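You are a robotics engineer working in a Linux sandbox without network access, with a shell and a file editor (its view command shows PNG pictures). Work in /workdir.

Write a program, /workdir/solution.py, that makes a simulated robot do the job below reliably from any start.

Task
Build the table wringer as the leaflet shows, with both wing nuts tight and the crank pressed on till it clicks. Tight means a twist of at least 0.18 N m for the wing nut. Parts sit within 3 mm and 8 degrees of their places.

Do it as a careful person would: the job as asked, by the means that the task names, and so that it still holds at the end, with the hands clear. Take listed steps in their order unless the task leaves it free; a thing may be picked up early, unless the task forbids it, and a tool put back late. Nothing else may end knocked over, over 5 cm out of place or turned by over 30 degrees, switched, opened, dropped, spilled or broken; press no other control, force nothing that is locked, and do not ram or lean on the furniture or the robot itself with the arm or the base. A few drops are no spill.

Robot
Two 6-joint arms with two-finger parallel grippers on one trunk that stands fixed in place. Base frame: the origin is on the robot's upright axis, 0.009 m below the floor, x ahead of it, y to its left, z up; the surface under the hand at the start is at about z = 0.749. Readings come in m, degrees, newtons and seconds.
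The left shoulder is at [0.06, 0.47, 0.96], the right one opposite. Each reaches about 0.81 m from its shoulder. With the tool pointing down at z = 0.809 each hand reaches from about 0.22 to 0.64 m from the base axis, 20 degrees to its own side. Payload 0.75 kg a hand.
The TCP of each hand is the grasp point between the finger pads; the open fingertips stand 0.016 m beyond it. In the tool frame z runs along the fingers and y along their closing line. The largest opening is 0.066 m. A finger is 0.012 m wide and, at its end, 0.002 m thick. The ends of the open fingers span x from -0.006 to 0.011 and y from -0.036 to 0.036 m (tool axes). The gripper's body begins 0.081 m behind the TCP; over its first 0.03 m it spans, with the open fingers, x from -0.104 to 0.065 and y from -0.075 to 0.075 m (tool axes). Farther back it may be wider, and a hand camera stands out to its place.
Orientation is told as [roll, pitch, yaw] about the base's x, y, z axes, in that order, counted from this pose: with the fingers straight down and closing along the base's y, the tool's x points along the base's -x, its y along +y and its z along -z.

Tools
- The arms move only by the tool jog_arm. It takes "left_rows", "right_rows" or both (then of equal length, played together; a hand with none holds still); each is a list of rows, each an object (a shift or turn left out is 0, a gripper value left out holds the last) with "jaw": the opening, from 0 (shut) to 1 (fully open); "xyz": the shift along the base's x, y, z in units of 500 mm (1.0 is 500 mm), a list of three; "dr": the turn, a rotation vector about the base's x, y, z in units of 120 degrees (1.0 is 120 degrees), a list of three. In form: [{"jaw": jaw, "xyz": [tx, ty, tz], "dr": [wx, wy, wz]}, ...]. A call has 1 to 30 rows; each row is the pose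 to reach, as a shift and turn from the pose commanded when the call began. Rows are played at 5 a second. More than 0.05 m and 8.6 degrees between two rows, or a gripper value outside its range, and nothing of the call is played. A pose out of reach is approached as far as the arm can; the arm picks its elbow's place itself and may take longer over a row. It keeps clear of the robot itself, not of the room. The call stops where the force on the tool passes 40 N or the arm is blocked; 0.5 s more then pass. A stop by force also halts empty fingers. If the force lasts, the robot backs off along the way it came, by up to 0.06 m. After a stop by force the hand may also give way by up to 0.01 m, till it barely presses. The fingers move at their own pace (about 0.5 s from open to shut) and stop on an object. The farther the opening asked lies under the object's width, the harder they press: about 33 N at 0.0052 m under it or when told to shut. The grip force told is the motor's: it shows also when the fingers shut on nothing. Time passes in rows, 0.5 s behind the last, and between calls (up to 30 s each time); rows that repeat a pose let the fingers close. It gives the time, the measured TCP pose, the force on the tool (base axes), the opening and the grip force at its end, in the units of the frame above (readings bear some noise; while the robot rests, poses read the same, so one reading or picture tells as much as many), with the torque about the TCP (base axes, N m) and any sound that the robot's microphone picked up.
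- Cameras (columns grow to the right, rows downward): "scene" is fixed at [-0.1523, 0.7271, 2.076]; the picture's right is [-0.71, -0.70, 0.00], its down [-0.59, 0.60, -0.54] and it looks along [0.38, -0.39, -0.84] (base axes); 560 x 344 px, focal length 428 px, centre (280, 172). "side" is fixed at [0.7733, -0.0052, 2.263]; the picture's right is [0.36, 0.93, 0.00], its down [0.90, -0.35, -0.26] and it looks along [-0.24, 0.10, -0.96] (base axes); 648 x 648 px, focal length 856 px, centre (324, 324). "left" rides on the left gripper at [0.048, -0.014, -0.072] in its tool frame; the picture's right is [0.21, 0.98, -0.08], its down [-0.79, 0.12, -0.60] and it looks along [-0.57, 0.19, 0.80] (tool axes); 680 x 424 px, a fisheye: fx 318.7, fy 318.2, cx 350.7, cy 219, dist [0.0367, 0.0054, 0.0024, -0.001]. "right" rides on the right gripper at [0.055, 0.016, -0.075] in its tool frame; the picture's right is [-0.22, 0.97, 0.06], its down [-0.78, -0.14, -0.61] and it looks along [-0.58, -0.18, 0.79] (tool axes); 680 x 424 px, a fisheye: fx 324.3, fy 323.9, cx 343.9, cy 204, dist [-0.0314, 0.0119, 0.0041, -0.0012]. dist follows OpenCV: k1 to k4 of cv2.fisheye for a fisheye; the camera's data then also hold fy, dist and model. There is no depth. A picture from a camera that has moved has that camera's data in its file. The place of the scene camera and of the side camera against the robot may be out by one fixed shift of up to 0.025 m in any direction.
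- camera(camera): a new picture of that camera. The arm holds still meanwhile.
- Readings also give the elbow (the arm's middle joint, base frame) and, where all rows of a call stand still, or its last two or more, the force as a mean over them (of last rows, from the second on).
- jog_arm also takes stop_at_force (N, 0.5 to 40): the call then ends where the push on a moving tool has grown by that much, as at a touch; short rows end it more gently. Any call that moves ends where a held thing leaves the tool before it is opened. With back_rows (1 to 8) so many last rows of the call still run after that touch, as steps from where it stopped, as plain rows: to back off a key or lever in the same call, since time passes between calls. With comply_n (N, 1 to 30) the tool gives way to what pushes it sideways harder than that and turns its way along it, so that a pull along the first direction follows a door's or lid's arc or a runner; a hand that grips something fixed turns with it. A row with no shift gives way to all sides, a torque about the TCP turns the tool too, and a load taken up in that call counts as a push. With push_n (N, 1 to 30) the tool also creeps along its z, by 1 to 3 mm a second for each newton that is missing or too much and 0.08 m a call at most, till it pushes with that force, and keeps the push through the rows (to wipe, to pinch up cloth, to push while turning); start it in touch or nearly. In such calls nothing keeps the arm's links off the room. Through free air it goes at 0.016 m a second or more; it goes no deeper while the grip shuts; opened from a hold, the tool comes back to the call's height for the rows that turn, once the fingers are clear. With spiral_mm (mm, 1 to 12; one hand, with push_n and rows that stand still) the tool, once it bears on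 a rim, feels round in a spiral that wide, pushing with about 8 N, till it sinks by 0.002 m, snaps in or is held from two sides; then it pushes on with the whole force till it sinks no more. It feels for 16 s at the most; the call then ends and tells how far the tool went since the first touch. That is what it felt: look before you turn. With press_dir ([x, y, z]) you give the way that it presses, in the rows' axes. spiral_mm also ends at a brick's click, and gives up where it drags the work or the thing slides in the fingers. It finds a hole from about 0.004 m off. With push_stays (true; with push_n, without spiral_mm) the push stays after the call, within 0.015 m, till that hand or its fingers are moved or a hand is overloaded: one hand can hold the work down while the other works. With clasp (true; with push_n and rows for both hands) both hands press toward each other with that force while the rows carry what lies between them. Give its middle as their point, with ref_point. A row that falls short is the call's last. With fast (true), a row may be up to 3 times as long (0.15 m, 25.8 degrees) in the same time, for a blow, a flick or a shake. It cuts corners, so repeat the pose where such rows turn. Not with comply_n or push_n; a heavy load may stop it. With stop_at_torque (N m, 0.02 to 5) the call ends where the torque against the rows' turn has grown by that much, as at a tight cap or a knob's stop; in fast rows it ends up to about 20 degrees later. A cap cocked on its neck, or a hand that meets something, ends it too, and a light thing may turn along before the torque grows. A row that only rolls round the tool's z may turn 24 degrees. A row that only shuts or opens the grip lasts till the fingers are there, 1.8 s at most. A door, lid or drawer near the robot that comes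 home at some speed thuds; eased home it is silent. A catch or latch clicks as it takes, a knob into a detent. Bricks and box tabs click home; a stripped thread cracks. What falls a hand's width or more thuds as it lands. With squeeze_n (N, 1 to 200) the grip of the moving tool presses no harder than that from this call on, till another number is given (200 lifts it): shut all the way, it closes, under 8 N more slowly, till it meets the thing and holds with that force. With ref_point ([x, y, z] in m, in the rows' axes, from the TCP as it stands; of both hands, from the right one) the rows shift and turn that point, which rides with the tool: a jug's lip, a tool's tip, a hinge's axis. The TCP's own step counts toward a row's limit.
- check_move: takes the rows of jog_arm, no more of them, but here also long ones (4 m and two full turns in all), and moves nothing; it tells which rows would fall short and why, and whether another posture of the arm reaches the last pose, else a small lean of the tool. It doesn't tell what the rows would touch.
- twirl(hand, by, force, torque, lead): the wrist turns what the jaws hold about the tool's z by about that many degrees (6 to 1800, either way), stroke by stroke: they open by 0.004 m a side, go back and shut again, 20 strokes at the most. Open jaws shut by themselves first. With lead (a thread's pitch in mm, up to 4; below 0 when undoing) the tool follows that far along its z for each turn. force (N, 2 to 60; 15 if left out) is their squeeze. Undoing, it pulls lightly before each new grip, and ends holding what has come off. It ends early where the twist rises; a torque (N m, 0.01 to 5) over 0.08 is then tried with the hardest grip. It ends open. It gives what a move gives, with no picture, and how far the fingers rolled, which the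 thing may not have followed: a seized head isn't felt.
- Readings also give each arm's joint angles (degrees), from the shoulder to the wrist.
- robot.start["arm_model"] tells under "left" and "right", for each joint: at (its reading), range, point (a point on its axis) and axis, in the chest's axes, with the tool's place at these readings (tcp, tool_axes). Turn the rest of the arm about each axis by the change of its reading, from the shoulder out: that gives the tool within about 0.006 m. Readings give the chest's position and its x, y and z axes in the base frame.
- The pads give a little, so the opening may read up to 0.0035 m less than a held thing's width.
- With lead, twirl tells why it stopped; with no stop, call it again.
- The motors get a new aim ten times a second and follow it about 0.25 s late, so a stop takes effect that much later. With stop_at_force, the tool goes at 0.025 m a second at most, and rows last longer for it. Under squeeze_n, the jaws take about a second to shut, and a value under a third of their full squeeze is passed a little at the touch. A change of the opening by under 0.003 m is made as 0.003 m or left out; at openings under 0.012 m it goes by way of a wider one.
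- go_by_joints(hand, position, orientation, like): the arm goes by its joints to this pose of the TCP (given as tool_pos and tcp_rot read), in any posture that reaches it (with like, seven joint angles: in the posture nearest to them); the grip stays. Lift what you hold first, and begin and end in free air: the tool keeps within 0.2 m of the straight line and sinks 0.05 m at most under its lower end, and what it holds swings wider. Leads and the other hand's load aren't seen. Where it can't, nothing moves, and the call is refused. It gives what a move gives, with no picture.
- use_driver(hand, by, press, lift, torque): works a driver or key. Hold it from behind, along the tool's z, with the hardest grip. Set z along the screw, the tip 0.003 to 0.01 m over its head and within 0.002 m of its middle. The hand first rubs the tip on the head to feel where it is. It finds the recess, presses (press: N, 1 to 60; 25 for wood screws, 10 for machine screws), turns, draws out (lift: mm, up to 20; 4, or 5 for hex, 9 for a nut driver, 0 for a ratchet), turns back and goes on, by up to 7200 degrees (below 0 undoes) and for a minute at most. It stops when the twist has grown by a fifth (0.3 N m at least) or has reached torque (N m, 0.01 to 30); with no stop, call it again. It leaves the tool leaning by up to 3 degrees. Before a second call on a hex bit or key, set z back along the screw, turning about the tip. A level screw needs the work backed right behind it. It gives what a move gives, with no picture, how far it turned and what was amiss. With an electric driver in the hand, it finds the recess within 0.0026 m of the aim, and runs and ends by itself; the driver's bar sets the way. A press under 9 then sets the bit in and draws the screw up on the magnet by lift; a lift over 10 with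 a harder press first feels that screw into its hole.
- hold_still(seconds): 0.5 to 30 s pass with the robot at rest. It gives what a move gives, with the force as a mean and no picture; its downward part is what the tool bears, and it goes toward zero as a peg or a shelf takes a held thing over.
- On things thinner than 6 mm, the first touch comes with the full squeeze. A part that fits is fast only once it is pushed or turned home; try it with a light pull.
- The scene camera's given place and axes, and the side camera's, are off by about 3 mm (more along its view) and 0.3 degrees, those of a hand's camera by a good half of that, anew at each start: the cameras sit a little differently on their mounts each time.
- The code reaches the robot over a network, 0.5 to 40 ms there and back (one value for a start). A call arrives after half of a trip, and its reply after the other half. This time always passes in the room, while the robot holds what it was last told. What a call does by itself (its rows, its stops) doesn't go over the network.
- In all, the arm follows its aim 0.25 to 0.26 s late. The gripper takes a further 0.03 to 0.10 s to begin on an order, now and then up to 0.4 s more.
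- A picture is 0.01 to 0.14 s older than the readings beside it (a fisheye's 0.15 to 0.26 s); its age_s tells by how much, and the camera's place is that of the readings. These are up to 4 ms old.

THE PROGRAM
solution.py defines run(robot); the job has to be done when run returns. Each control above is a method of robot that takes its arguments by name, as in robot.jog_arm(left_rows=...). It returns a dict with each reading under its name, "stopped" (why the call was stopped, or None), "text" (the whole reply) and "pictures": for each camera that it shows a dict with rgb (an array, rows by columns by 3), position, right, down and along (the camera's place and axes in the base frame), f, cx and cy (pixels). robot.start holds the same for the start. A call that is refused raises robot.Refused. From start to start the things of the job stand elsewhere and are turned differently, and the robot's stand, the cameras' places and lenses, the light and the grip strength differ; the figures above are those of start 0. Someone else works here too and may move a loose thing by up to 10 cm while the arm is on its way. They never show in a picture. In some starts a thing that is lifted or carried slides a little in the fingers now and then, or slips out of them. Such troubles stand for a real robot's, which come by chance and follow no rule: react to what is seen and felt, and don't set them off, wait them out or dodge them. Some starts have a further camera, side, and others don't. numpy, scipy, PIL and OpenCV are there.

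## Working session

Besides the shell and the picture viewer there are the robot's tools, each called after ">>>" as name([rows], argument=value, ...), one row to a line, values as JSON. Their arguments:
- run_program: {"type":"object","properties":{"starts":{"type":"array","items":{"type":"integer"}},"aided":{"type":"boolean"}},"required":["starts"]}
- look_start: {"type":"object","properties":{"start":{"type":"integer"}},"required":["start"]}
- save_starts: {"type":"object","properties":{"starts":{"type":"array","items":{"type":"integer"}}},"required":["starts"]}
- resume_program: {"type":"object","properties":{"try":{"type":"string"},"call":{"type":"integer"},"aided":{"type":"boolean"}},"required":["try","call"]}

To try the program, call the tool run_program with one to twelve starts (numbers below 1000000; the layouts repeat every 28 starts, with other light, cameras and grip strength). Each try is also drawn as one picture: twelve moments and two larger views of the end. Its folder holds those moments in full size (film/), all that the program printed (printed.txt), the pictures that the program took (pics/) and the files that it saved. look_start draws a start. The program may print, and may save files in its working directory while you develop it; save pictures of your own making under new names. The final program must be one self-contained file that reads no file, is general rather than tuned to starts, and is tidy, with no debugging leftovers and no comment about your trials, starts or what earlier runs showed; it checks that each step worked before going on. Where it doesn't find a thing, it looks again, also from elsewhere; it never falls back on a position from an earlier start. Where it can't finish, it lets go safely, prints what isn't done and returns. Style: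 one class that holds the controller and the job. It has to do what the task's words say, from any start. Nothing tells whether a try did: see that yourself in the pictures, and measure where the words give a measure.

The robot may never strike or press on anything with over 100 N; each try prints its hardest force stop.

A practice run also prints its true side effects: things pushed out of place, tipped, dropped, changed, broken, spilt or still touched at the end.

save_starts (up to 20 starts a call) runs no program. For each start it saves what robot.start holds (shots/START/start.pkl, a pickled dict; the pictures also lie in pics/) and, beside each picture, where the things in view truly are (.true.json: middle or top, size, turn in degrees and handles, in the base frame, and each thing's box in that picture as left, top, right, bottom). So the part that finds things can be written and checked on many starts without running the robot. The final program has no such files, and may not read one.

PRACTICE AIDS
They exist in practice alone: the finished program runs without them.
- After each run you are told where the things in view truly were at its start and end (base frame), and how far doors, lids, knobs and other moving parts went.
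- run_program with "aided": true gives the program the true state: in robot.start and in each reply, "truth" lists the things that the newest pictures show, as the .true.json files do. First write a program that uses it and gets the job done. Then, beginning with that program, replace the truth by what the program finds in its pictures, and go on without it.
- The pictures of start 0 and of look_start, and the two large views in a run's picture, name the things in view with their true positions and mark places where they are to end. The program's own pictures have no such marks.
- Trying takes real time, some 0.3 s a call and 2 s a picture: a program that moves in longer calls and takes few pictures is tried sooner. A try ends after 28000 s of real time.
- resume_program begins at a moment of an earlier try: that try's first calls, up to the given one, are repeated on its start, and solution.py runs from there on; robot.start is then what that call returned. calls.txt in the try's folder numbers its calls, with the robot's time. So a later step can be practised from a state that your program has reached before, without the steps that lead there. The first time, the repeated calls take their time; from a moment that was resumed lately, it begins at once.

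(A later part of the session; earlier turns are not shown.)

```bash
cd /workdir && cat dev/harness.py dev/x6.py dev/lg dev/lo dev/ed.py
```

```text
import sys,pickle,traceback,os,copy
np.set_printoptions(suppress=True,linewidth=220,precision=1)
class Spy:
    def __init__(s,r): s.r=r; s.n=0; s.start=r.start; s.Refused=r.Refused; s.truth={}; s.last=r.start; s.seen=[]; s.t=r.start.get('time_s',0); s.keep(r.start)
    def keep(s,o):
        if o.get('truth'): s.now=o['truth']; s.seen.append((s.n,o['truth']))
    def __getattr__(s,name):
        f=getattr(s.r,name)
        def g(**k):
            s.n+=1; o=f(**k); s.keep(o); s.last=o; s.t=o.get('time_s',s.t)
            if o.get('stopped'): log('  STOP',name,o['stopped'])
            for l in o.get('text','').split('\n'):
                if any(w in l for w in('sound','hear','click','thud','crack','microph')) or (name=='twirl' or 'push_n' in k) and not l.startswith(('left_','right_','chest','time')): log('  TEXT',l)
            return o
        return g
def log(*a): print('%4d %4.0f'%(SPY.n,SPY.t),*a,flush=True)
def six(g): return (np.asarray(g)*[1e3,1e3,1e3,57.3,57.3,57.3]).round(1)
def state(J): return {k:v for k,v in J.__dict__.items() if k not in('robot','reply')}
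def checkpoint(J,name):
    pickle.dump(state(J),open('ck_%s_%d.pkl'%(name,SPY.n),'wb')); log('== checkpoint',name,'cpu %.0f'%time.process_time())
def raw(v): return Record(hand=v.hand,lens=v.lens,joints=v.joints,rgb=v.rgb,width=v.width,n=getattr(v,'n',0))
VIEWS=[]
_snap=WringerJob.snap
def snap(J,arm):
    v=_snap(J,arm); v.n=SPY.n; r=raw(v); r.rgb=None; r.things=[(t.kind.name,t.pose) for t in J.things]; r.hold=getattr(arm,'hold',None) if arm.load else None; r.load=arm.load and arm.load.kind.name; r.bias=arm.bias; VIEWS.append(r); return v
WringerJob.snap=snap
def trace(J,what,view,thing,x):
    if what=='setback': log('SETBACK',x); return
    n=thing.kind.name[:5]
    if what=='width': return
    if what=='leg':
        T=thing.pose@x.twin@x.grip.pose; log('LEG',n,x.arm.name,'cost %.1f'%x.cost,'at',middle(thing)*1e3,'tilt %.0f'%angle(T[:3,2],[0,0,-1]),'odd' if not x.grip.width else 'seat' if x.stop is None else x.stop[:3,3]*1e3); return
    if view is None: log(' ',what,n,six(x),true_rel(J,thing) if what=='SEAT' else ''); return
    a=J.arms[view.hand]; old=a.tool@a.hold if what=='load' else thing.pose; new=nearest_twin(thing.kind,x.pose,old); B=inv(a.tool@TIP)
    log(' ',what,n,'s%.0f w%.0f n%d'%(x.score*100,x.weakest*100,x.count),six(gap(B@new@inv(old)@inv(B),SAME) if what=='load' else gap(new,old)),'dw %.1f'%((a.width-a.grip.width)*1e3) if what=='load' else '')
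    z=2; im=cv2.resize((255*(view.rgb[...,::-1]/255.)**.8).astype(np.uint8),None,fx=z,fy=z,interpolation=cv2.INTER_CUBIC) if getattr(view,'im',None) is None else view.im; view.im=im
    for p in edges_in(view,thing.kind.form,x.pose,J.bodies(thing),2.5).pixels: cv2.circle(im,tuple(np.round((p+.5)*z-.5).astype(int).tolist()),1,(255,255,0) if what=='frame' else (255,0,255),-1)
    cv2.imwrite('v%04d.jpg'%view.n,im,[1,80])
WringerJob.trace=trace
_follow=WringerJob.follow; MOVES=open('moves.txt','w')
def follow(J,arm,path,*a,**k):
    q=arm.joints; r=_follow(J,arm,path,*a,**k); T=biased(arm.name,arm.bias,path[-1]); B=inv(rz(path[-1][0]))
    print(SPY.n,sys._getframe(1).f_code.co_name,sys._getframe(2).f_code.co_name,len(path),'dq',path[-1]-q,'eq',arm.joints-path[-1],'err',six(gap(B@arm.tool,B@T)),'sag',arm.sag,'q',arm.joints,'lag',(arm.joints-postures(arm.name,arm.command))*10,arm.name,k.get('free',True),file=MOVES,flush=True); return r
WringerJob.follow=follow
TN={'frame':'frame','leaflet':'leaflet','bar':'top bar','pan':'drip','grey roller':'grey top','cream roller':'cream','rest':'rest','crank':'crank','buffer':'buffer','brass block':'brass','wing nut':'nut','bearing':'bearing'}
def true_rel(J,t):
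    T=[o for _,x in SPY.seen for o in x]
    if not T: return ''
    f=[o for o in T if 'frame' in o['name']][-1]; F=shift(*f['centre'][:2],f['foot_top_z'][0])@rz(heading(J.frame.pose[:3,0])); S=seat_of(t.kind.name,t.end,J.scale); c=apply(S,t.kind.form.centre)
    O=[o for o in SPY.now if TN[t.kind.name] in o['name']]
    if not O: return 'unseen'
    o=min(O,key=lambda o:norm(apply(inv(F),np.array(o['centre']))-c)); return '%s tilt %s yaw %s z %s'%((apply(inv(F),np.array(o['centre']))-c)*1e3,o['tilt'],o['yaw'],o['foot_top_z'])
def run(robot):
    global SPY
    sys.stdout=open('out.txt','w'); SPY=Spy(robot)
    if 'RESUME' in globals():
        J=WringerJob.__new__(WringerJob); J.robot=SPY; r=robot.start if 'left_tool_pos' in robot.start else SPY.hold_still(seconds=0.5)
        C=[(f,pickle.load(open(f,'rb'))) for f in RESUME]
        f,c=min(C,key=lambda c:sum(norm(c[1]['arms'][h].joints-postures(h,read_tool(r,h))) for h in HANDS)); J.__dict__.update(c); J.note(r); SPY.n+=int(f[:-4].split('_')[-1]); log('resumed',f)
        if hasattr(J,'kinds'):
            J.kinds=make_kinds(J.scale)
            for t in J.things:
                if t.kind.name in STAGES or t is J.frame: t.kind=J.kinds[t.kind.name]; t.grudges=0
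        if 'fixup' in globals(): fixup(J)
    else: J=WringerJob(SPY)
    try: main(J)
    except Exception: traceback.print_exc(file=sys.stdout)
    finally:
        checkpoint(J,'end'); pickle.dump((VIEWS,SPY.seen),open('views.pkl','wb')); sys.stdout.flush()
RESUME=['/workdir/runs/032_start48/ck_behind_1131.pkl']
def main(J):
    arm=J.arms['left']; base=J.base; seat=J.crank_seat; k=J.scale
    t=J.named('crank')[0]; R=J.named('cream roller')[0]; G=J.named('grey roller')[0]
    corner=np.array([7.0,1,15.5])*MM
    def say(f):
        F=J.reply['left_ft_force']; J.look(arm); fr=[o for o in SPY.now if 'frame' in o['name']][0]
        log(f,F,apply(inv(base)@arm.tool,corner)*1e3/k,'w%.1f'%(arm.width*1e3/k),J.reply['left_grasp_force'],true_rel(J,t)[:40],true_rel(J,R)[:18],true_rel(J,G)[:6])
    ori=seat@inv(arm.hold)
    def at(x,y=0,z=80.5):
        T=ori.copy(); T[:3,3]+=np.array([x,y,z])*k*MM-apply(T,corner); return base@T
    J.line(arm,at(190),pace=.004,free=False)
    for f in (5,9,13,15,7,0):
        x=apply(inv(base)@arm.tool,corner)[0]/k/MM
        s=J.push(arm,at(x),-base[:3,0]*f)
    J.line(arm,at(195),at(200,-30,130),pace=.01); say('off')
    best=[]
    for lean in (45,55,65):
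        for side in (0,180):
            T=base@shift(*np.array([149,-5,80])*k*MM)@rx(lean)@ry(9)@rz(90+side)@DOWN@inv(TIP); q=solve(arm,T); log(lean,side,q,leeway(q)); best.append((abs(lean-55)+100*(leeway(q)<0)+10*(T[2,0]<0),len(best),T))
    T=min(best)[2]
    log([apply(inv(base)@T@TIP,np.array([0,s*.0275,.002]))*1e3/k for s in SIDES])
    J.travel(arm,T@shift(z=-.07),OPEN)
    for b in (.055,.045,.037): J.line(arm,T@shift(z=-b),pace=.005)
    say('before'); J.line(arm,T,pace=.006); say('at'); checkpoint(J,'at')
    J.set_jaws(arm,0); say('shut'); J.note(J.robot.hold_still(seconds=2)); say('held')
    J.set_jaws(arm,OPEN); J.note(J.robot.hold_still(seconds=2)); say('open')
#!/bin/bash
# dev/lg RUN [extra regex] : short log
for d in /workdir/runs/$1*; do echo "== $d"; grep -E "LEG|SETBACK|STOP|TEXT|SEAT|pulled|missing|Error|Setback|line [0-9]+, in|checkpoint end${2:+|$2}" $d/out.txt | sed 's/  */ /g' | cut -c1-150; done
#!/bin/bash
# lo RUN from to [exclude-regex]
awk -v a=${2:-0} -v b=${3:-99999} '($1+0>=a && $1+0<=b) || $1+0==0' /workdir/runs/$1*/out.txt | grep -Ev "${4:-ZZZ}" | sed 's/  */ /g; s/\. / /g; s/\[ /[/g; s/-0 /0 /g' | cut -c1-200
def sub(f,a,b,n=1):
    f='/workdir/'+(f if '/' in f else 'src/'+f+'.py'); s=open(f).read(); assert s.count(a)>=1,(f,a); open(f,'w').write(s.replace(a,b) if n==0 else s.replace(a,b,n))
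def redef(f,name,new):
    import re
    f='/workdir/'+(f if '/' in f else 'src/'+f+'.py'); s=open(f).read()
    m=re.search(r'^( *)def %s\(.*?(?=\n+\1(?:def |class |# ---|[A-Za-z])|\Z)'%name,s,re.S|re.M); assert m,name
    open(f,'w').write(s[:m.start()]+new.strip('\n')+(s[m.end():] or '\n'))
```

```bash
cd /workdir && cat src/c_parts.py
```

```text
# ---------------------------------------------------------------- the kit, in millimetres

PAINTS = ["none", "table", "green", "steel", "wood", "brass", "red", "cream", "grey", "white",
          "black"]
SIDES = (1, -1)
CHEEK, STUD = 135.0, 21.5   # the slotted cheeks along the frame's x, their studs along its y
POST_TOP, STUD_TOP, SLOT_FLOOR = 179.7, 206.0, 60.0


def frame_solids():
    solids = [box(-155, 155, -68, 68, 0, 7, "green")]
    for end in SIDES:
        x0, x1 = end * CHEEK - 10, end * CHEEK + 10
        solids += [box(end * 101.5, end * 104.5, -49.5, 49.5, 7, 13, "green"),
                   box(-101.5, 101.5, end * 46.5, end * 49.5, 7, 13, "green"),
                   prism([(-62, 7), (62, 7), (31, 40), (-31, 40)], 0, x0, x1, "green"),
                   box(x0, x1, -6.75, 6.75, 40, SLOT_FLOOR, "green"),
                   lathe((end * CHEEK, STUD, 0), 2,
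                         [(POST_TOP, 3), (STUD_TOP - 1, 3), (STUD_TOP, 2)], "steel")]
        for s in SIDES:
            post = [(s * 6.75, 40), (s * 31, 40), (s * 31, 156), (s * 13, 156), (s * 6.75, 148)]
            solids += [prism(post, 0, x0, x1, "green"),
                       box(x0, x1, s * 13, s * 31, 156, POST_TOP, "green")]
    return solids


def pan_solids():
    def ring(x, y, c):
        half = [(x, y - c), (x - c, y), (c - x, y), (-x, y - c)]
        return half + [(-a, -b) for a, b in half]
    outer, inner = ring(100, 45, 3.5), ring(97.5, 42.5, 2.5)
    walls = [prism([outer[i - 1], outer[i], inner[i], inner[i - 1]], 2, 0, 18, "white")
             for i in range(8)]
    return [prism(inner, 2, 0, 2, "white"), *walls]


def bearing_solids():
    ears = [box(a * 11, a * 15.5, b * 6, b * 17, 0, 20, "wood") for a in SIDES for b in SIDES]
    return [box(-15.5, 15.5, -6, 6, 0, 15.5, "wood"), *ears]


def roller_solids(paint, reach):
    return [lathe((0, 0, 0), 0, [(-110, 20), (110, 20)], paint),
            lathe((0, 0, 0), 0, [(-156, 5), (-110, 5)], "steel"),
            lathe((0, 0, 0), 0, [(110, 5), (reach, 5)], "steel")]


def block_solids():
    flanges = [box(s * 11, s * 15.5, -17, 17, 0, 34.5, "brass") for s in SIDES]
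    return [box(-11, 11, -6, 6, 0, 34.5, "brass"), *flanges,
            lathe((0, 0, 0), 2, [(34.5, 3), (46, 3)], "brass")]


def buffer_solids():
    return [lathe((0, 0, 0), 2, [(0, 10.5), (19, 10.5)], "red", [(0, 4.25), (19, 4.25)])]


def bar_solids(z=0):
    solids = [box(-115, 115, -16, 16, z, z + 14, "green")]
    for end in SIDES:
        solids += [box(end * 115, end * 155, -31, 31, z, z + 14, "green"),
                   lathe((end * CHEEK, STUD, z), 2, [(13, 4.25), (14.05, 4.25)], "black")]
    return solids


def nut_solids():
    wing = np.array([(6.2, 3), (11.5, 4.7), (18, 15), (17.3, 20), (13.3, 21), (6.2, 11.7)])
    return [lathe((0, 0, 0), 2, [(0, 7.2), (12, 6.5)], "steel", [(0, 3.2), (12, 3.2)]),
            *(prism(wing * (s, 1), 0, -1.5, 1.5, "steel") for s in SIDES)]


def crank_solids():
    return [lathe((0, 0, 0), 2, [(0, 13), (28, 13)], "green"), box(0, 64, -8, 8, 23, 28, "green"),
            lathe((56, 0, 0), 2, [(28, 8), (48, 10.5), (68, 11), (88, 8)], "red")]


def rest_solids():
    solids = [box(-130, 130, -4.2, 4.2, 0, 3, "wood")]
    for end in SIDES:
        solids.append(box(end * 130, end * 141, -58, 58, 0, 20, "wood"))
        solids += [box(end * 130, end * 141, y - 2.5, y + 2.5, 20, 28, "wood")
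                   for y in (-47.5, -25, 25, 47.5)]
    return solids


def leaflet_solids():
    return [prism([(-98, 0), (98, 0), (59, 272)], 0, -215, 215, "white")]


def finger_solids(opening, knuckles=False):
    """The two fingers in the tool's frame; they toe in, so they hold with their tips."""
    def section(side, z, x0, x1, y0, y1):
        return [(x, side * (opening / 2 + y), z)
                for x, y in ((x0, y0), (x1, y0), (x1, y1), (x0, y1))]
    solids = [loft(section(s, 16, -2.6, 7.6, 0, 2), section(s, -30, -18.8, 16.8, 4.5, 22), "black")
              for s in SIDES]
    if knuckles:
        for s in SIDES:
            middle = section(s, -44, -25, 26, 3, 31)
            solids += [loft(section(s, -30, -19, 17, 4, 22), middle, "black"),
                       loft(middle, section(s, -80, -37, 30, 3, 38), "black")]
    return solids


TIP = shift(2.5 * MM, 0, 12 * MM)   # where the fingertips hold, in the tool's frame
DOWN = np.diag([-1.0, 1.0, -1.0, 1.0])
LEANS = (0, 15, -15, 30, -30, 42, -42)


def pinches(point, across, width, leans=LEANS, seating=45, cost=0.0, room=7):
    """Grips at a point, closing along the y of across, from either side and at several leans.

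    Those that lean by no more than seating also serve to put the part into the wringer.
    """
    return [Record(point=np.array(point, float), width=width, room=room, seats=abs(lean) <= seating,
                   turn=across @ ry(lean) @ rz(side) @ DOWN, cost=cost)
            for lean in leans for side in (0, 180)]


def sized(grips, scale):
    """Grips as tool poses in the part's axes, in metres."""
    return [Record(pose=shift(*grip.point * scale * MM) @ grip.turn @ inv(TIP), seats=grip.seats,
                   width=grip.width * scale * MM, cost=grip.cost,
                   opening=(grip.width * scale + 2 * grip.room) * MM) for grip in grips]


def grips_for(name):
    about = (*LEANS, 52, -52, 90, -90, 132, -132)
    if name == "frame":
        return [grip for s in SIDES for grip in pinches((CHEEK, s * 19, 128), rz(90), 20, room=9)]
    if name == "pan":
        return [*(grip for x in (-16, 0, 16)
                  for grip in pinches((x, 43.8, 12), SAME, 2.5, seating=15, cost=abs(x) / 50)),
                *pinches((98.8, 0, 9), rz(90), 2.5, seating=-1, cost=4)]
    if "roller" in name:
        return [grip for x in (-9, 0, 9)
                for grip in pinches((x, 0, -6), SAME, 40, LEANS[:5], 15, abs(x) / 20)]
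    if name == "bar":
        return [grip for x in (-25, 0, 25) for slant in (0, 13, -13)
                for grip in pinches((x, 0, 9 if slant else 7.5), rx(slant), 32, room=6,
                                    seating=20 - abs(x), cost=(abs(x) + abs(slant)) / 6)]
    if name == "bearing":
        return [*pinches((0, 0, 10), rz(90), 31, about, 15),
                *pinches((13, 0, 10), SAME, 34, about, -1, 1.5)]
    if name == "brass block":
        return [*pinches((0, 0, 22), rz(90), 31, about, 30),
                *pinches((13, 0, 20), SAME, 34, about, -1, 2)]
    if name == "buffer":
        return pinches((0, 0, 10), SAME, 21, about[:11], 15)
    if name == "wing nut":
        return pinches((0, 0, 15), SAME, 36, (*LEANS, 52, -52, 65, -65, 80, -80, 95, -95, 115, -115,
                                              135, -135), 0, room=6)
    if name == "crank":
        hub = [(10, 0, (0, -20)), (8, 0, (15,)), (9, 15, (0, 20)), (7.5, 15, (27,)), (7, 15, (34,))]
        handle = [(62, roll, (0, 20, 35)) for roll in (0, 20, -20)]
        grips = [grip for s in SIDES
                 for x, width, cost, places in ((0, 26, 0, hub), (56, 21.7, 3, handle))
                 for z, roll, leans in places
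                 for grip in pinches((x, 0, z), rz(-s * roll) @ rx(s * 90) @ rz(s * 90), width,
                                     leans, cost=cost, room=6)]
        for grip in grips:   # it goes on by its hub, with the hand leaning away from the wringer
            grip.seats = grip.point[0] == 0 and grip.turn[2, 2] < -0.4
        return grips
    return []


def twins_of(name, period, scale):
    """The turns after which a thing looks and works the same."""
    twins = [rz(yaw) for yaw in range(0, 360, period)]
    if "roller" in name:
        twins = [twin @ rx(roll) for roll in (0, 14, -14, 28, -28) for twin in twins]
    if name == "buffer":
        twins += [shift(z=19 * MM * scale) @ rx(180) @ twin for twin in twins[::6]]
    return np.array(twins)


def make_kinds(scale):
    """The kinds of things at the kit's scale.

    A kind looks the same after a turn by its period about its z; it lies on the table in one of
    its lies, usually the first, with some wobble in height, roll and pitch. Its marks are the
    solids that tell its two ends apart.
    """
    def kind(name, solids, count, period, turns=(SAME,), wobble=(1.5, 0.4, 0.4), raised=0, marks=()):
        small = max(norm(item.corners).max() for item in solids) < 60
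        form, lies = shape(solids, scale, 1.5 if small else 4), []
        for turn in turns:
            corners = apply(turn, form.corners)
            middle = (corners.min(0) + corners.max(0)) / 2 * (not raised)
            lies.append(shift(*-middle[:2], raised * scale * MM - corners[:, 2].min()) @ turn)
        return name, Record(name=name, form=form, count=count, period=period, lies=lies,
                            wobble=wobble, small=small, grips=sized(grips_for(name), scale),
                            twins=twins_of(name, period, scale),
                            marks=shape(marks, scale, 1.5) if marks else None)

    frame, bar = frame_solids(), bar_solids()
    return dict([
        kind("frame", frame, 1, 360, marks=[item for item in frame if item.paint == "steel"]),
        kind("leaflet", leaflet_solids(), 1, 360, wobble=(2, 2, 0.5)),
        kind("bar", bar, 1, 360, marks=[item for item in bar if item.paint == "black"]),
        kind("grey roller", roller_solids("grey", 156), 1, 180, wobble=(3, 0.01, 1), raised=5),
        kind("pan", pan_solids(), 1, 180),
        kind("cream roller", roller_solids("cream", 180), 1, 360, wobble=(3, 0.01, 1), raised=5,
             marks=[lathe((0, 0, 0), 0, [(160, 5), (180, 5)], "steel")]),
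        kind("rest", rest_solids(), 1, 180),
        kind("crank", crank_solids(), 1, 360, (rx(92), rx(-92)), (1.5, 2, 2)),
        kind("buffer", buffer_solids(), 2, 30, (SAME, ry(90))),
        kind("brass block", block_solids(), 2, 180, (SAME, rx(90), ry(90))),
        kind("bearing", bearing_solids(), 2, 180, (SAME, rx(90), ry(90), rx(180))),
        kind("wing nut", nut_solids(), 2, 180, (ry(95), SAME), (1.5, 8, 3)),
    ])
```

```bash
cd /workdir && sed -n '/^def edges_in/,$p' src/e_see.py; grep -h "^def " src/a_geom.py src/d_arm.py src/f_find.py | tr '\n' ' '
```

```text
def edges_in(view, form, pose, others, spacing=3.0):
    back = inv(view.pose)
    return outline(view, form, back @ pose, [(f, back @ p) for f, p in others], spacing)


def pixels_after(view, prior, edge, steps):
    points = displaced(prior, steps, apply(prior.pose, edge.points))
    return project(view.lens, apply(inv(view.pose), points))


def hunt(view, prior, others=(), count=1200):
    """Tries many poses round the prior, ever closer to the best; gives the step to that one."""
    best, dice = np.zeros(6), np.random.default_rng(0)
    for narrow, span in ((1.2, 4.0), (0.45, 2.5), (0.15, 1.2)):
        edge = edges_in(view, prior.form, stepped(prior, best), others)
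        if len(edge.pixels) < 8:
            break
        some = dice.permutation(len(edge.pixels))[:120]
        edge = Record(points=edge.points[some], normals=edge.normals[some],
                      paints=edge.paints[:, some])
        steps = best + np.vstack([np.zeros(6), dice.normal(size=(count, 6))]) * prior.spread * narrow
        score = support(view, edge, pixels_after(view, prior, edge, steps), span).mean(1)
        best = steps[(score - 0.002 * np.square(steps / prior.spread).sum(1)).argmax()]
        count = count // 2
    return best


def fit(views, prior, others=(), step=np.zeros(6), reaches=(6, 3, 2)):
    """Draws a shape's outline onto the pictures' edges; tells the pose and how well it shows."""
    probes = np.vstack([np.zeros(6), 1e-5 * np.eye(6)])
    firmness = np.diag(prior.spread ** -2.0)
    for reach in reaches:
        found = []
        for view in views:
            edge = edges_in(view, prior.form, stepped(prior, step), others)
            if len(edge.pixels) > 3:
                found.append((view, edge, *nearest_edges(view, edge, reach)))
        if not found:
            return Record(pose=prior.pose, score=0.0, weakest=0.0, count=0, firmness=firmness)
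        weight, width = np.concatenate([item[3] for item in found]), max(reach / 4, 0.5)
        for _ in range(4):
            errors = np.hstack([((pixels_after(view, prior, edge, step + probes) - target)
                                 * edge.normals).sum(2) for view, edge, target, _ in found])
            slopes, errors = (errors[1:] - errors[0]) / 1e-5, errors[0]
            pull = slopes * weight / (width ** 2 + errors ** 2) / 4
            step = step - np.linalg.solve(pull @ slopes.T + firmness,
                                          pull @ errors + firmness @ step)
    met, telling = weight * np.exp(-0.5 * errors ** 2), np.square(unit(slopes[:3].T).T[:2])
    return Record(pose=stepped(prior, step), score=met.sum() / (len(met) + 5), count=len(met),
                  weakest=((telling @ met + 0.5) / (telling.sum(1) + 2)).min(),
                  firmness=pull @ slopes.T + firmness)


def track(view, prior, others=(), count=1200):
    return fit([view], prior, others, hunt(view, prior, others, count))


def probe_of(form, lie):
    """Points inside a shape that lies on the table, their paints, and a ring of points round it."""
    dice = np.random.default_rng(0)
    points = dice.uniform(form.low, form.high, (3000, 3))
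    depth = np.maximum.reduceat(points @ form.planes[:, :3].T + form.planes[:, 3], form.starts, 1)
    inside = np.flatnonzero(depth.min(1) < 0)[:60 if form.radius > 0.05 else 16]
    corners = apply(lie, form.corners)
    hull = corners[ConvexHull(corners[:, :2]).vertices, :2]
    hull = np.vstack([hull, hull[:1]])
    way = np.concatenate([[0], np.cumsum(norm(np.diff(hull, axis=0)))])
    marks = np.linspace(0, way[-1], len(inside) * 2 // 3, endpoint=False)
    ring = np.column_stack([np.interp(marks, way, hull[:, i]) for i in range(2)])
    ring += 0.014 * unit(np.roll(ring, -1, 0) - np.roll(ring, 1, 0)) @ [[0, -1], [1, 0]]
    height = min(apply(lie, form.centre)[2], 0.025)
    return Record(inside=apply(lie, points[inside]), paints=form.paints[depth[inside].argmin(1)],
                  ring=np.insert(ring, 2, height, 1))


def likeness(views, points, paints):
    """Mean odds, over the views that show them, that points bear the given paints."""
    total = weights = 0.0
    for view in views:
        seen = apply(inv(view.pose), points)
        pixels = project(view.lens, seen)
        weight = sample(view.clear, pixels) * np.minimum(0.4 / norm(seen), 1.3) ** 3
        total, weights = total + weight * odds_at(view, pixels, paints), weights + weight
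    return (total + 0.015) / (weights + 0.05)


def sweep(views, form, lie, spots, yaws, most):
    """The poses, among spots on the table and yaws, where a shape's paints show best."""
    probe = probe_of(form, lie)
    middle = norm(probe.inside[:, :2]).argmin()
    paint = np.bincount(probe.paints).argmax()
    hint = likeness(views, spots + [0, 0, probe.inside[middle, 2]], probe.paints[middle])
    spots = spots[np.argsort(-hint)[:min(900, max(1, (hint > 0.35).sum()))]]
    scores = np.array([
        likeness(views, spots[:, None] + apply(rz(yaw), probe.inside), probe.paints).mean(1)
        - 0.7 * likeness(views, spots[:, None] + apply(rz(yaw), probe.ring), paint).mean(1)
        for yaw in yaws])
    found = []
    while len(found) < most and scores.max() > -1:
        i, j = np.unravel_index(scores.argmax(), scores.shape)
        found.append(Record(pose=shift(*spots[j]) @ rz(yaws[i]) @ lie, score=scores[i, j]))
        scores[:, norm(spots - spots[j]) < 0.025] = -1
    return found


def best_views(views, form, pose, others, count):
    """The views that show most of a shape, and from nearest."""
    points = apply(pose, form.points[::max(1, len(form.points) // 40)])

    def worth(view):
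        seen = apply(inv(view.pose), points)
        front = cast_all([(f, inv(view.pose) @ p) for f, p in others], unit(seen))[0] > norm(seen)
        shown = sample(view.clear, project(view.lens, seen)) * front
        return shown.mean() ** 2 / norm(seen).mean() ** 2

    ranked = sorted(((worth(view), i) for i, view in enumerate(views)), reverse=True)[:count]
    return [views[i] for value, i in ranked if value > 0.3 * ranked[0][0]]

def spin(vector): def plane_turn(degrees, i, j): def rx(degrees): def ry(degrees): def rz(degrees): def shift(x=0.0, y=0.0, z=0.0): def inv(pose): def apply(pose, points): def apply_each(poses, points): def nudge(step): def gap(pose, origin): def moved(origin, step): def norm(vector): def unit(vector): def heading(vector): def wrap(degrees, period=360.0): def angle(a, b): def project(lens, points): def rays(lens, pixels): def camera_of(picture): def forward(hand, joints): def postures(hand, poses): def levers_of(hand, joints): def leeway(joints): def paced(hand, path, pace): def read_tool(reply, hand): def polar(hand, azimuth, radius, height, tilt=0.0, roll=0.0): def stand(hand, bias): def biased(hand, bias, joints): def solve(arm, poses): def adjust(sightings, start): def lying(kind, pose, millimetres, degrees): def nearest_twin(kind, pose, former): def find_large(views, kind, lie, spots, yaws, others): def marks_shown(view, kind, pose, others): def mosaic(views, spots, others=()): def find_table(views, centre, height): def within(points, plot, margin=0.035): def tint_within(views, plot): def find_clutter(views, spots, plot, others): def unhidden(view, points, others): def busy_spots(views, spots, plot, others): def shading(form, pose, eye, beams): def resemblance(view, kinds, lies, spot, others): def identify(view, kinds, lies, spot, others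): 
```

```bash
cd /workdir && cat runs/042*/out.txt | cut -c1-190; cat dev/p1.py dev/pall; ls /tmp/w*.pkl | wc -l; sed -n '/^def expect/,/^def support/p' src/e_see.py | head -30; sed -n '/^def lying/,/^def marks_shown/p;/^def busy_spots/,/^def shading/p;/^def resemblance/,$p' src/f_find.py
```

```text
1116 1630 resumed /workdir/runs/030_start48/ck_in_1116.pkl
1118 1632 5 [1.9, -5.9, 0.8] [170.8  -5.5  67.8] [170.7  12.   85.5] [ 0.1 21.3 36.8] tilt 90 yaw 22.0  [ 0.4  [ 0.9 
1122 1637 open [5.1, -4.8, -4.2] [170.3  -5.3  68.1] [170.3  16.1  89.7] [ 3.9 -6.2 -3.2] tilt 97 yaw 172.0 [ 0.4  [0.  0
1124 1638 shut [4.8, -3.4, 0.7] [170.2  -4.1  69.2] [170.2  13.2  86.6] [ 4.8 -6.6 -2.2] tilt 95 yaw -178. [ 0.4  [ 0.9 
1126 1640 3 [3.9, -5.0, -0.1] [169.3  -4.2  69.1] [169.3  13.1  86.4] [ 3.9 -6.2 -2.2] tilt 96 yaw -178. [ 0.4  [0.  0
1128 1641 6 [5.1, -7.7, -0.5] [167.5  -4.2  68.9] [167.4  13.1  86.2] [ 1.6 -6.4 -2.2] tilt 96 yaw -179. [-0.5  [0.  0
1130 1642 0 [4.2, -3.2, 0.1] [167.7  -4.2  69.2] [167.6  13.1  86.5] [ 1.6 -6.4 -2.2] tilt 96 yaw -178. [-0.5  [0.  0
1133 1645 free [-0.3, 0.1, -3.0] [188.5 -33.9  94.1] [188.3  -6.8 121.7] [ 2.  -5.5 -2.2] tilt 96 yaw 178.0 [-0.5  [0.  0
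1133 1645 == checkpoint free cpu 1
1133 1645 [0.4 0.1 0.9] [array([125. ,   0. ,  85.5]), array([195. ,  -0.4,  78.9])] [-30.2  37.4 110.6 103.2  49.1  40.6]
1135 1648   frame frame s43 w41 n178 [-3.7  0.  -3.7 -0.2 -0.1 -0.1] 
1139 1653 before [-3.6, 1.3, 1.6] [122.5 -40.3  96.4] [192.4 -40.4  89.8] [ 2.  -5.5 -2.2] tilt 96 yaw 178.0 [-0.5  [0.  0
1141 1656 at [-15.9, 3.1, 6.8] [123.9  -2.1  87. ] [193.8  -1.9  80.3] [ 2.6 -1.4 -2.2] tilt 95 yaw 153.0 [0.8 0 [0.4 0
1143 1658 down [-7.7, -3.2, 22.9] [123.7  -4.   81. ] [193.3  -5.7  71.8] [ 2.5  0.8 -3.2] tilt 96 yaw 120.0 [0.8 0 [ 0.9 
1144 1664   TEXT heard: snap
1145 1664 shut [-14.9, -2.2, 27.8] [124.2  -4.2  80.2] [184.7  -4.6  73.1] [-3.3 -0.   0.8] tilt 90 yaw -160. [-1.   [-0.9 
1147 1665 open [-7.7, -3.6, 22.3] [122.6  -4.5  80.2] [192.1  -6.6  70.4] [-3.3 -0.   0.8] tilt 90 yaw -157. [-1.   [-0.5 
1150 1669 out [4.4, -1.9, -4.2] [123.2 -41.9  98.7] [193.  -42.1  91.9] [-3.3 -0.   0.8] tilt 90 yaw -157. [-1.   [-0.5 
1150 1669 == checkpoint end cpu 1
from lib import *
TN={'frame':'frame','leaflet':'leaflet','top bar':'bar','drip':'pan','grey top':'grey roller','cream':'cream roller','rest':'rest','crank':'crank','buffer':'buffer','brass':'brass block','nut':'wing nut','bearing':'bearing'}
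def world(s):
    J=WringerJob(Record(start=start(s))); T=things(s)
    if s<12 and not any('leaflet' in o['name'] for o in T): T=T+[o for o in things(s+28) if 'leaflet' in o['name']]
    f=[o for o in T if 'frame' in o['name']][0]; r=[o for o in T if 'rest' in o['name']][0]; J.scale=f['size'][0]/.31; J.table=f['foot_top_z'][0]; J.kinds=make_kinds(J.scale)
    if not any('leaflet' in o['name'] for o in T): T.append(dict(name='leaflet',centre=[.79,-.18,0],yaw=-90))
    for o in T:
        n=[v for k,v in TN.items() if k in o['name']][0]; k=J.kinds[n]; y=r['yaw'] if 'roller' in n else o['yaw']
        J.things.append(Record(kind=k,pose=shift(*o['centre'][:2],J.table)@rz(y)@k.lies[0],end=1,grudges=0,seated=False,last_seen=None))
    J.frame=J.named('frame')[0]; A=rz(wrap(r['yaw']+90,180)); R=apply(inv(A),np.vstack([corners_of(t) for t in J.things])); J.plot=shift(*r['centre'][:2],J.table)@A@shift(.24,0,0)
    return J
S=260
def px(p): return (int((1.0-p[1])*S),int((0.98-p[0])*S))
COL={'frame':(0,140,0),'pan':(255,255,255),'bearing':(40,90,160),'brass block':(0,215,255),'buffer':(0,0,255),'cream roller':(180,230,240),'grey roller':(150,130,110),'bar':(60,220,60),'wing nut':(255,0,255),'crank':(255,160,0),'rest':(30,60,110),'leaflet':(200,200,200)}
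def poly(im,k,T,fill):
    P=cv2.convexHull(np.array([px(p) for p in apply(T,k.form.corners)]))
    cv2.fillPoly(im,[P],COL[k.name]) if fill else cv2.polylines(im,[P],True,COL[k.name],1)
if __name__=='__main__':
  for s in [int(a) for a in sys.argv[2:] or range(28)][int(sys.argv[1])::2]:
    J=world(s); t0=time.time(); im=np.full((int(0.85*S),int(1.55*S),3),50,np.uint8); im[0]=255; im[:,0]=255
    for t in J.things: poly(im,t.kind,t.pose,False)
    c,pulls=J.next_pulls(); out='%d tow %.0f x%d %.0fs'%(s,c,len(pulls),time.time()-t0)
    if pulls:
        sw=np.vstack([p.poses for p in pulls])
        J.swept=sw
        for t in J.in_the_way():
            try: l=J.next_leg(t); t.pose=getattr(l,'settled',l.stop) if l.grip.width else J.stops_for(t,1).poses[0]; out+=' %s:%.0f'%(t.kind.name[:3],l.cost)+'odd'*(not l.grip.width)
            except Setback: out+=' %s:FAIL'%t.kind.name[:3]
        for p in pulls:
            e=[p.end*.135*J.scale,0,0]; cv2.arrowedLine(im,px(apply(J.frame.pose,e)),px(apply(p.poses[-1],e)),(0,255,255),2); J.frame.pose=p.poses[-1]; poly(im,J.frame.kind,J.frame.pose,False)
    im2=im.copy(); J.swept=[]; pickle.dump([(t.kind.name,t.pose) for t in J.things],open('/tmp/w%d.pkl'%s,'wb'))
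    for t in J.things: poly(im2,t.kind,t.pose,True)
    im=im//2+im2//2; cv2.circle(im,px((.06,.47)),int(.515*S),(110,110,110),1); cv2.imwrite('/tmp/L%02d.png'%s,label(im,str(s))); out+=' |'
    for n in STAGES:
        for t,e in zip(J.named(n),SIDES):
            t.end=e; out+=' '+n[:3]
            try:
                for i in range(6):
                    l=J.next_leg(t); out+=('%.0f'%l.cost if i==0 else '')+l.arm.name[0].upper()
                    if not l.grip.width: out+='odd'
                    if l.stop is None: out+='g%d'%l.grip.cost if n=='crank' else ''; break
                    t.pose=getattr(l,'settled',l.stop)
            except Setback: m=middle(t)-SHOULDER['left']; out+='FAIL(%.2f,%.0f)'%(norm(m[:2]),wrap(heading(t.pose[:3,0])-heading(m),180))
            t.pose=J.frame.pose@seat_of(n,e,J.scale)
    print(out,'%.0fs'%(time.time()-t0),flush=True)
#!/bin/bash
cd /workdir; dev/par p1.py $@ | sort -n; cd dev; python -c "
from util import *
cv2.imwrite('a.png',tile([cv2.imread('/tmp/L%02d.png'%s) for s in range(28)],4))"
28
def expect(form, pose, slack, axes=np.eye(4), about=None):
    """A prior for a fit; slack holds millimetres along and degrees about the given axes."""
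    pivot = axes.copy()
    pivot[:3, 3] = apply(pose, form.centre) if about is None else about
    return Record(form=form, pose=pose, pivot=pivot,
                  spread=np.array(slack, float) * np.repeat([MM, np.pi / 180], 3))


def stepped(prior, step):
    return prior.pivot @ nudge(step) @ inv(prior.pivot) @ prior.pose


def edges_in(view, form, pose, others, spacing=3.0):
    back = inv(view.pose)
    return outline(view, form, back @ pose, [(f, back @ p) for f, p in others], spacing)


def pixels_after(view, prior, edge, steps):
    points = displaced(prior, steps, apply(prior.pose, edge.points))
    return project(view.lens, apply(inv(view.pose), points))


def hunt(view, prior, others=(), count=1200):
    """Tries many poses round the prior, ever closer to the best; gives the step to that one."""
    best, dice = np.zeros(6), np.random.default_rng(0)
    for narrow, span in ((1.2, 4.0), (0.45, 2.5), (0.15, 1.2)):
        edge = edges_in(view, prior.form, stepped(prior, best), others)
        if len(edge.pixels) < 8:
            break
        some = dice.permutation(len(edge.pixels))[:120]
def lying(kind, pose, millimetres, degrees):
    """A prior for a thing that lies about at a pose."""
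    along = pose[:3, 0] if abs(pose[2, 0]) < 0.7 else pose[:3, 2]
    return expect(kind.form, pose, (millimetres, millimetres, *kind.wobble, degrees),
                  rz(heading(along)))


def nearest_twin(kind, pose, former):
    twins = pose @ kind.twins
    return twins[(twins[:, :3, :3] * former[:3, :3]).sum((1, 2)).argmax()]


def find_large(views, kind, lie, spots, yaws, others):
    """Poses among the spots in which a large thing shows by both its paints and its edges."""
    finds = []
    for guess in sweep(views, kind.form, lie, spots, yaws, 3):
        near = best_views(views, kind.form, guess.pose, others, 3)
        if near:
            pose = track(near[0], lying(kind, guess.pose, 10, 2.5), others).pose
            found = fit(near, lying(kind, pose, 10, 2.5), others, reaches=(10, 6, 4))
            finds.append(Record(kind=kind, pose=found.pose, score=guess.score + found.score))
    return finds


def marks_shown(view, kind, pose, others):
def busy_spots(views, spots, plot, others):
    """The spots of a grid that show edges running all ways, as small parts do; plainest first."""
    total, weights = 0.0, 0.02
    for view in views:
        height, width = view.clear.shape
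        beams = rays(view.lens, np.dstack(np.meshgrid(np.arange(1.5, width, 4), np.arange(1.5, height, 4))))
        beams, eye = beams @ view.pose[:3, :3].T, view.pose[:3, 3]
        floor = eye + beams * (plot[2, 3] - eye[2]) / np.minimum(beams[..., 2:], -0.05)
        free = unhidden(view, floor, others)[1] * within(floor, plot, 0)
        free = cv2.erode(cv2.resize(free, (width, height)), np.ones((7, 7))) > 0.9
        image = np.log(blur(view.rgb.astype(np.float32), 1) + 20)
        gy, gx = np.gradient(image, axis=(0, 1))
        gain = free / (norm(gx) ** 2 + norm(gy) ** 2 + 0.008)
        size = 0.011 * view.lens.fx / (eye[2] - plot[2, 3] + 0.05)
        xx, yy, xy = (blur((a * b).sum(2) * gain, size) for a, b in ((gx, gx), (gy, gy), (gx, gy)))
        pixels, shown = unhidden(view, spots + [0, 0, 0.01], others)
        weight = blur(shown, 1.5) ** 2 * (0.4 / norm(spots - eye)) ** 4
        total = total + weight * sample(xx + yy - np.hypot(xx - yy, 2 * xy), pixels)
        weights = weights + weight
    score = total / weights
    peaks = (score == cv2.dilate(score, np.ones((9, 9)))) & (score > 0.02)
    return spots[peaks][np.argsort(-score[peaks])]


def shading(form, pose, eye, beams):
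def resemblance(view, kinds, lies, spot, others):
    """How much of what a view shows round a spot each small kind explains, in each lie and yaw."""
    size, slide, step = 38, 13, 1.7 * MM
    eye, centre, wide = view.pose[:3, 3], spot + [0, 0, 0.012], (size + 2 * slide,) * 2
    across = unit(np.cross(centre - eye, [1, 0, 0]))
    axes = np.array([across, np.cross(unit(centre - eye), across)]) * step
    beams = unit(centre + (np.dstack(np.indices(wide)) - (wide[0] - 1) / 2) @ axes - eye)
    pixels, weight = unhidden(view, eye + beams * (spot[2] - eye[2]) / beams[..., 2:], others)
    weight = cv2.erode(weight, np.ones((3, 3)))
    patch = np.moveaxis(sample(colours(view.rgb, 1.2), pixels) * [3, 3, 1], 2, 0)
    patch -= (patch * weight).sum((1, 2), keepdims=True) / (weight.sum() + 1e-6)

    def slid(layers, images):
        sums = np.fft.irfft2(np.fft.rfft2(layers, wide).conj() * np.fft.rfft2(images * weight))
        return np.moveaxis(sums[..., :2 * slide + 1, :2 * slide + 1], (-2, -1), (0, 1))

    variance = slid(np.ones((size, size)), np.square(patch).sum(0)) + 0.004 * size ** 2
    finds = []
    for kind, lie in ((kind, lie) for kind in kinds for lie in kind.lies[:lies]):
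        odds = odds_at(view, pixels, kind.form.paints[0])
        period = kind.period if abs(lie[2, 2]) > 0.99 else 360
        for yaw in range(0, period * int((weight * odds).sum() > 15), 15):
            pose = shift(*spot) @ rz(yaw) @ lie
            layers = shading(kind.form, pose, eye, beams[slide:-slide, slide:-slide])
            shared = slid(layers[:, None], patch)
            factors = np.linalg.solve(slid(layers[:, None] * layers, 1) + np.eye(4), shared)
            score = ((factors * shared).sum((2, 3)) / variance
                     * np.sqrt(0.01 + np.abs(slid(layers[1], odds)) / layers[1].sum()))
            beam = centre + (np.array(divmod(score.argmax(), 2 * slide + 1)) - slide) @ axes - eye
            place = eye + beam * (centre[2] - eye[2]) / beam[2]
            finds.append(Record(kind=kind, pose=shift(*(place - centre)) @ pose, score=score.max()))
    return sorted(finds, key=lambda found: -found.score)


def identify(view, kinds, lies, spot, others):
    """The small things that may lie near a spot of a close view, the likeliest first."""
    guesses, finds = resemblance(view, kinds, lies, spot, others), []
    if guesses and norm((middle(guesses[0]) - spot)[:2]) > 0.016:
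        guesses = resemblance(view, kinds, lies, np.append(middle(guesses[0])[:2], spot[2]), others)
    for kind in kinds:
        for guess in [guess for guess in guesses if guess.kind is kind][:2 + lies]:
            if guess.score > 0.4 * guesses[0].score:
                found = track(view, lying(kind, guess.pose, 2, 7), others, 300)
                finds.append(Record(kind=kind, pose=found.pose, score=found.score * guess.score ** 0.5))
    return sorted(finds, key=lambda found: -found.score)
```

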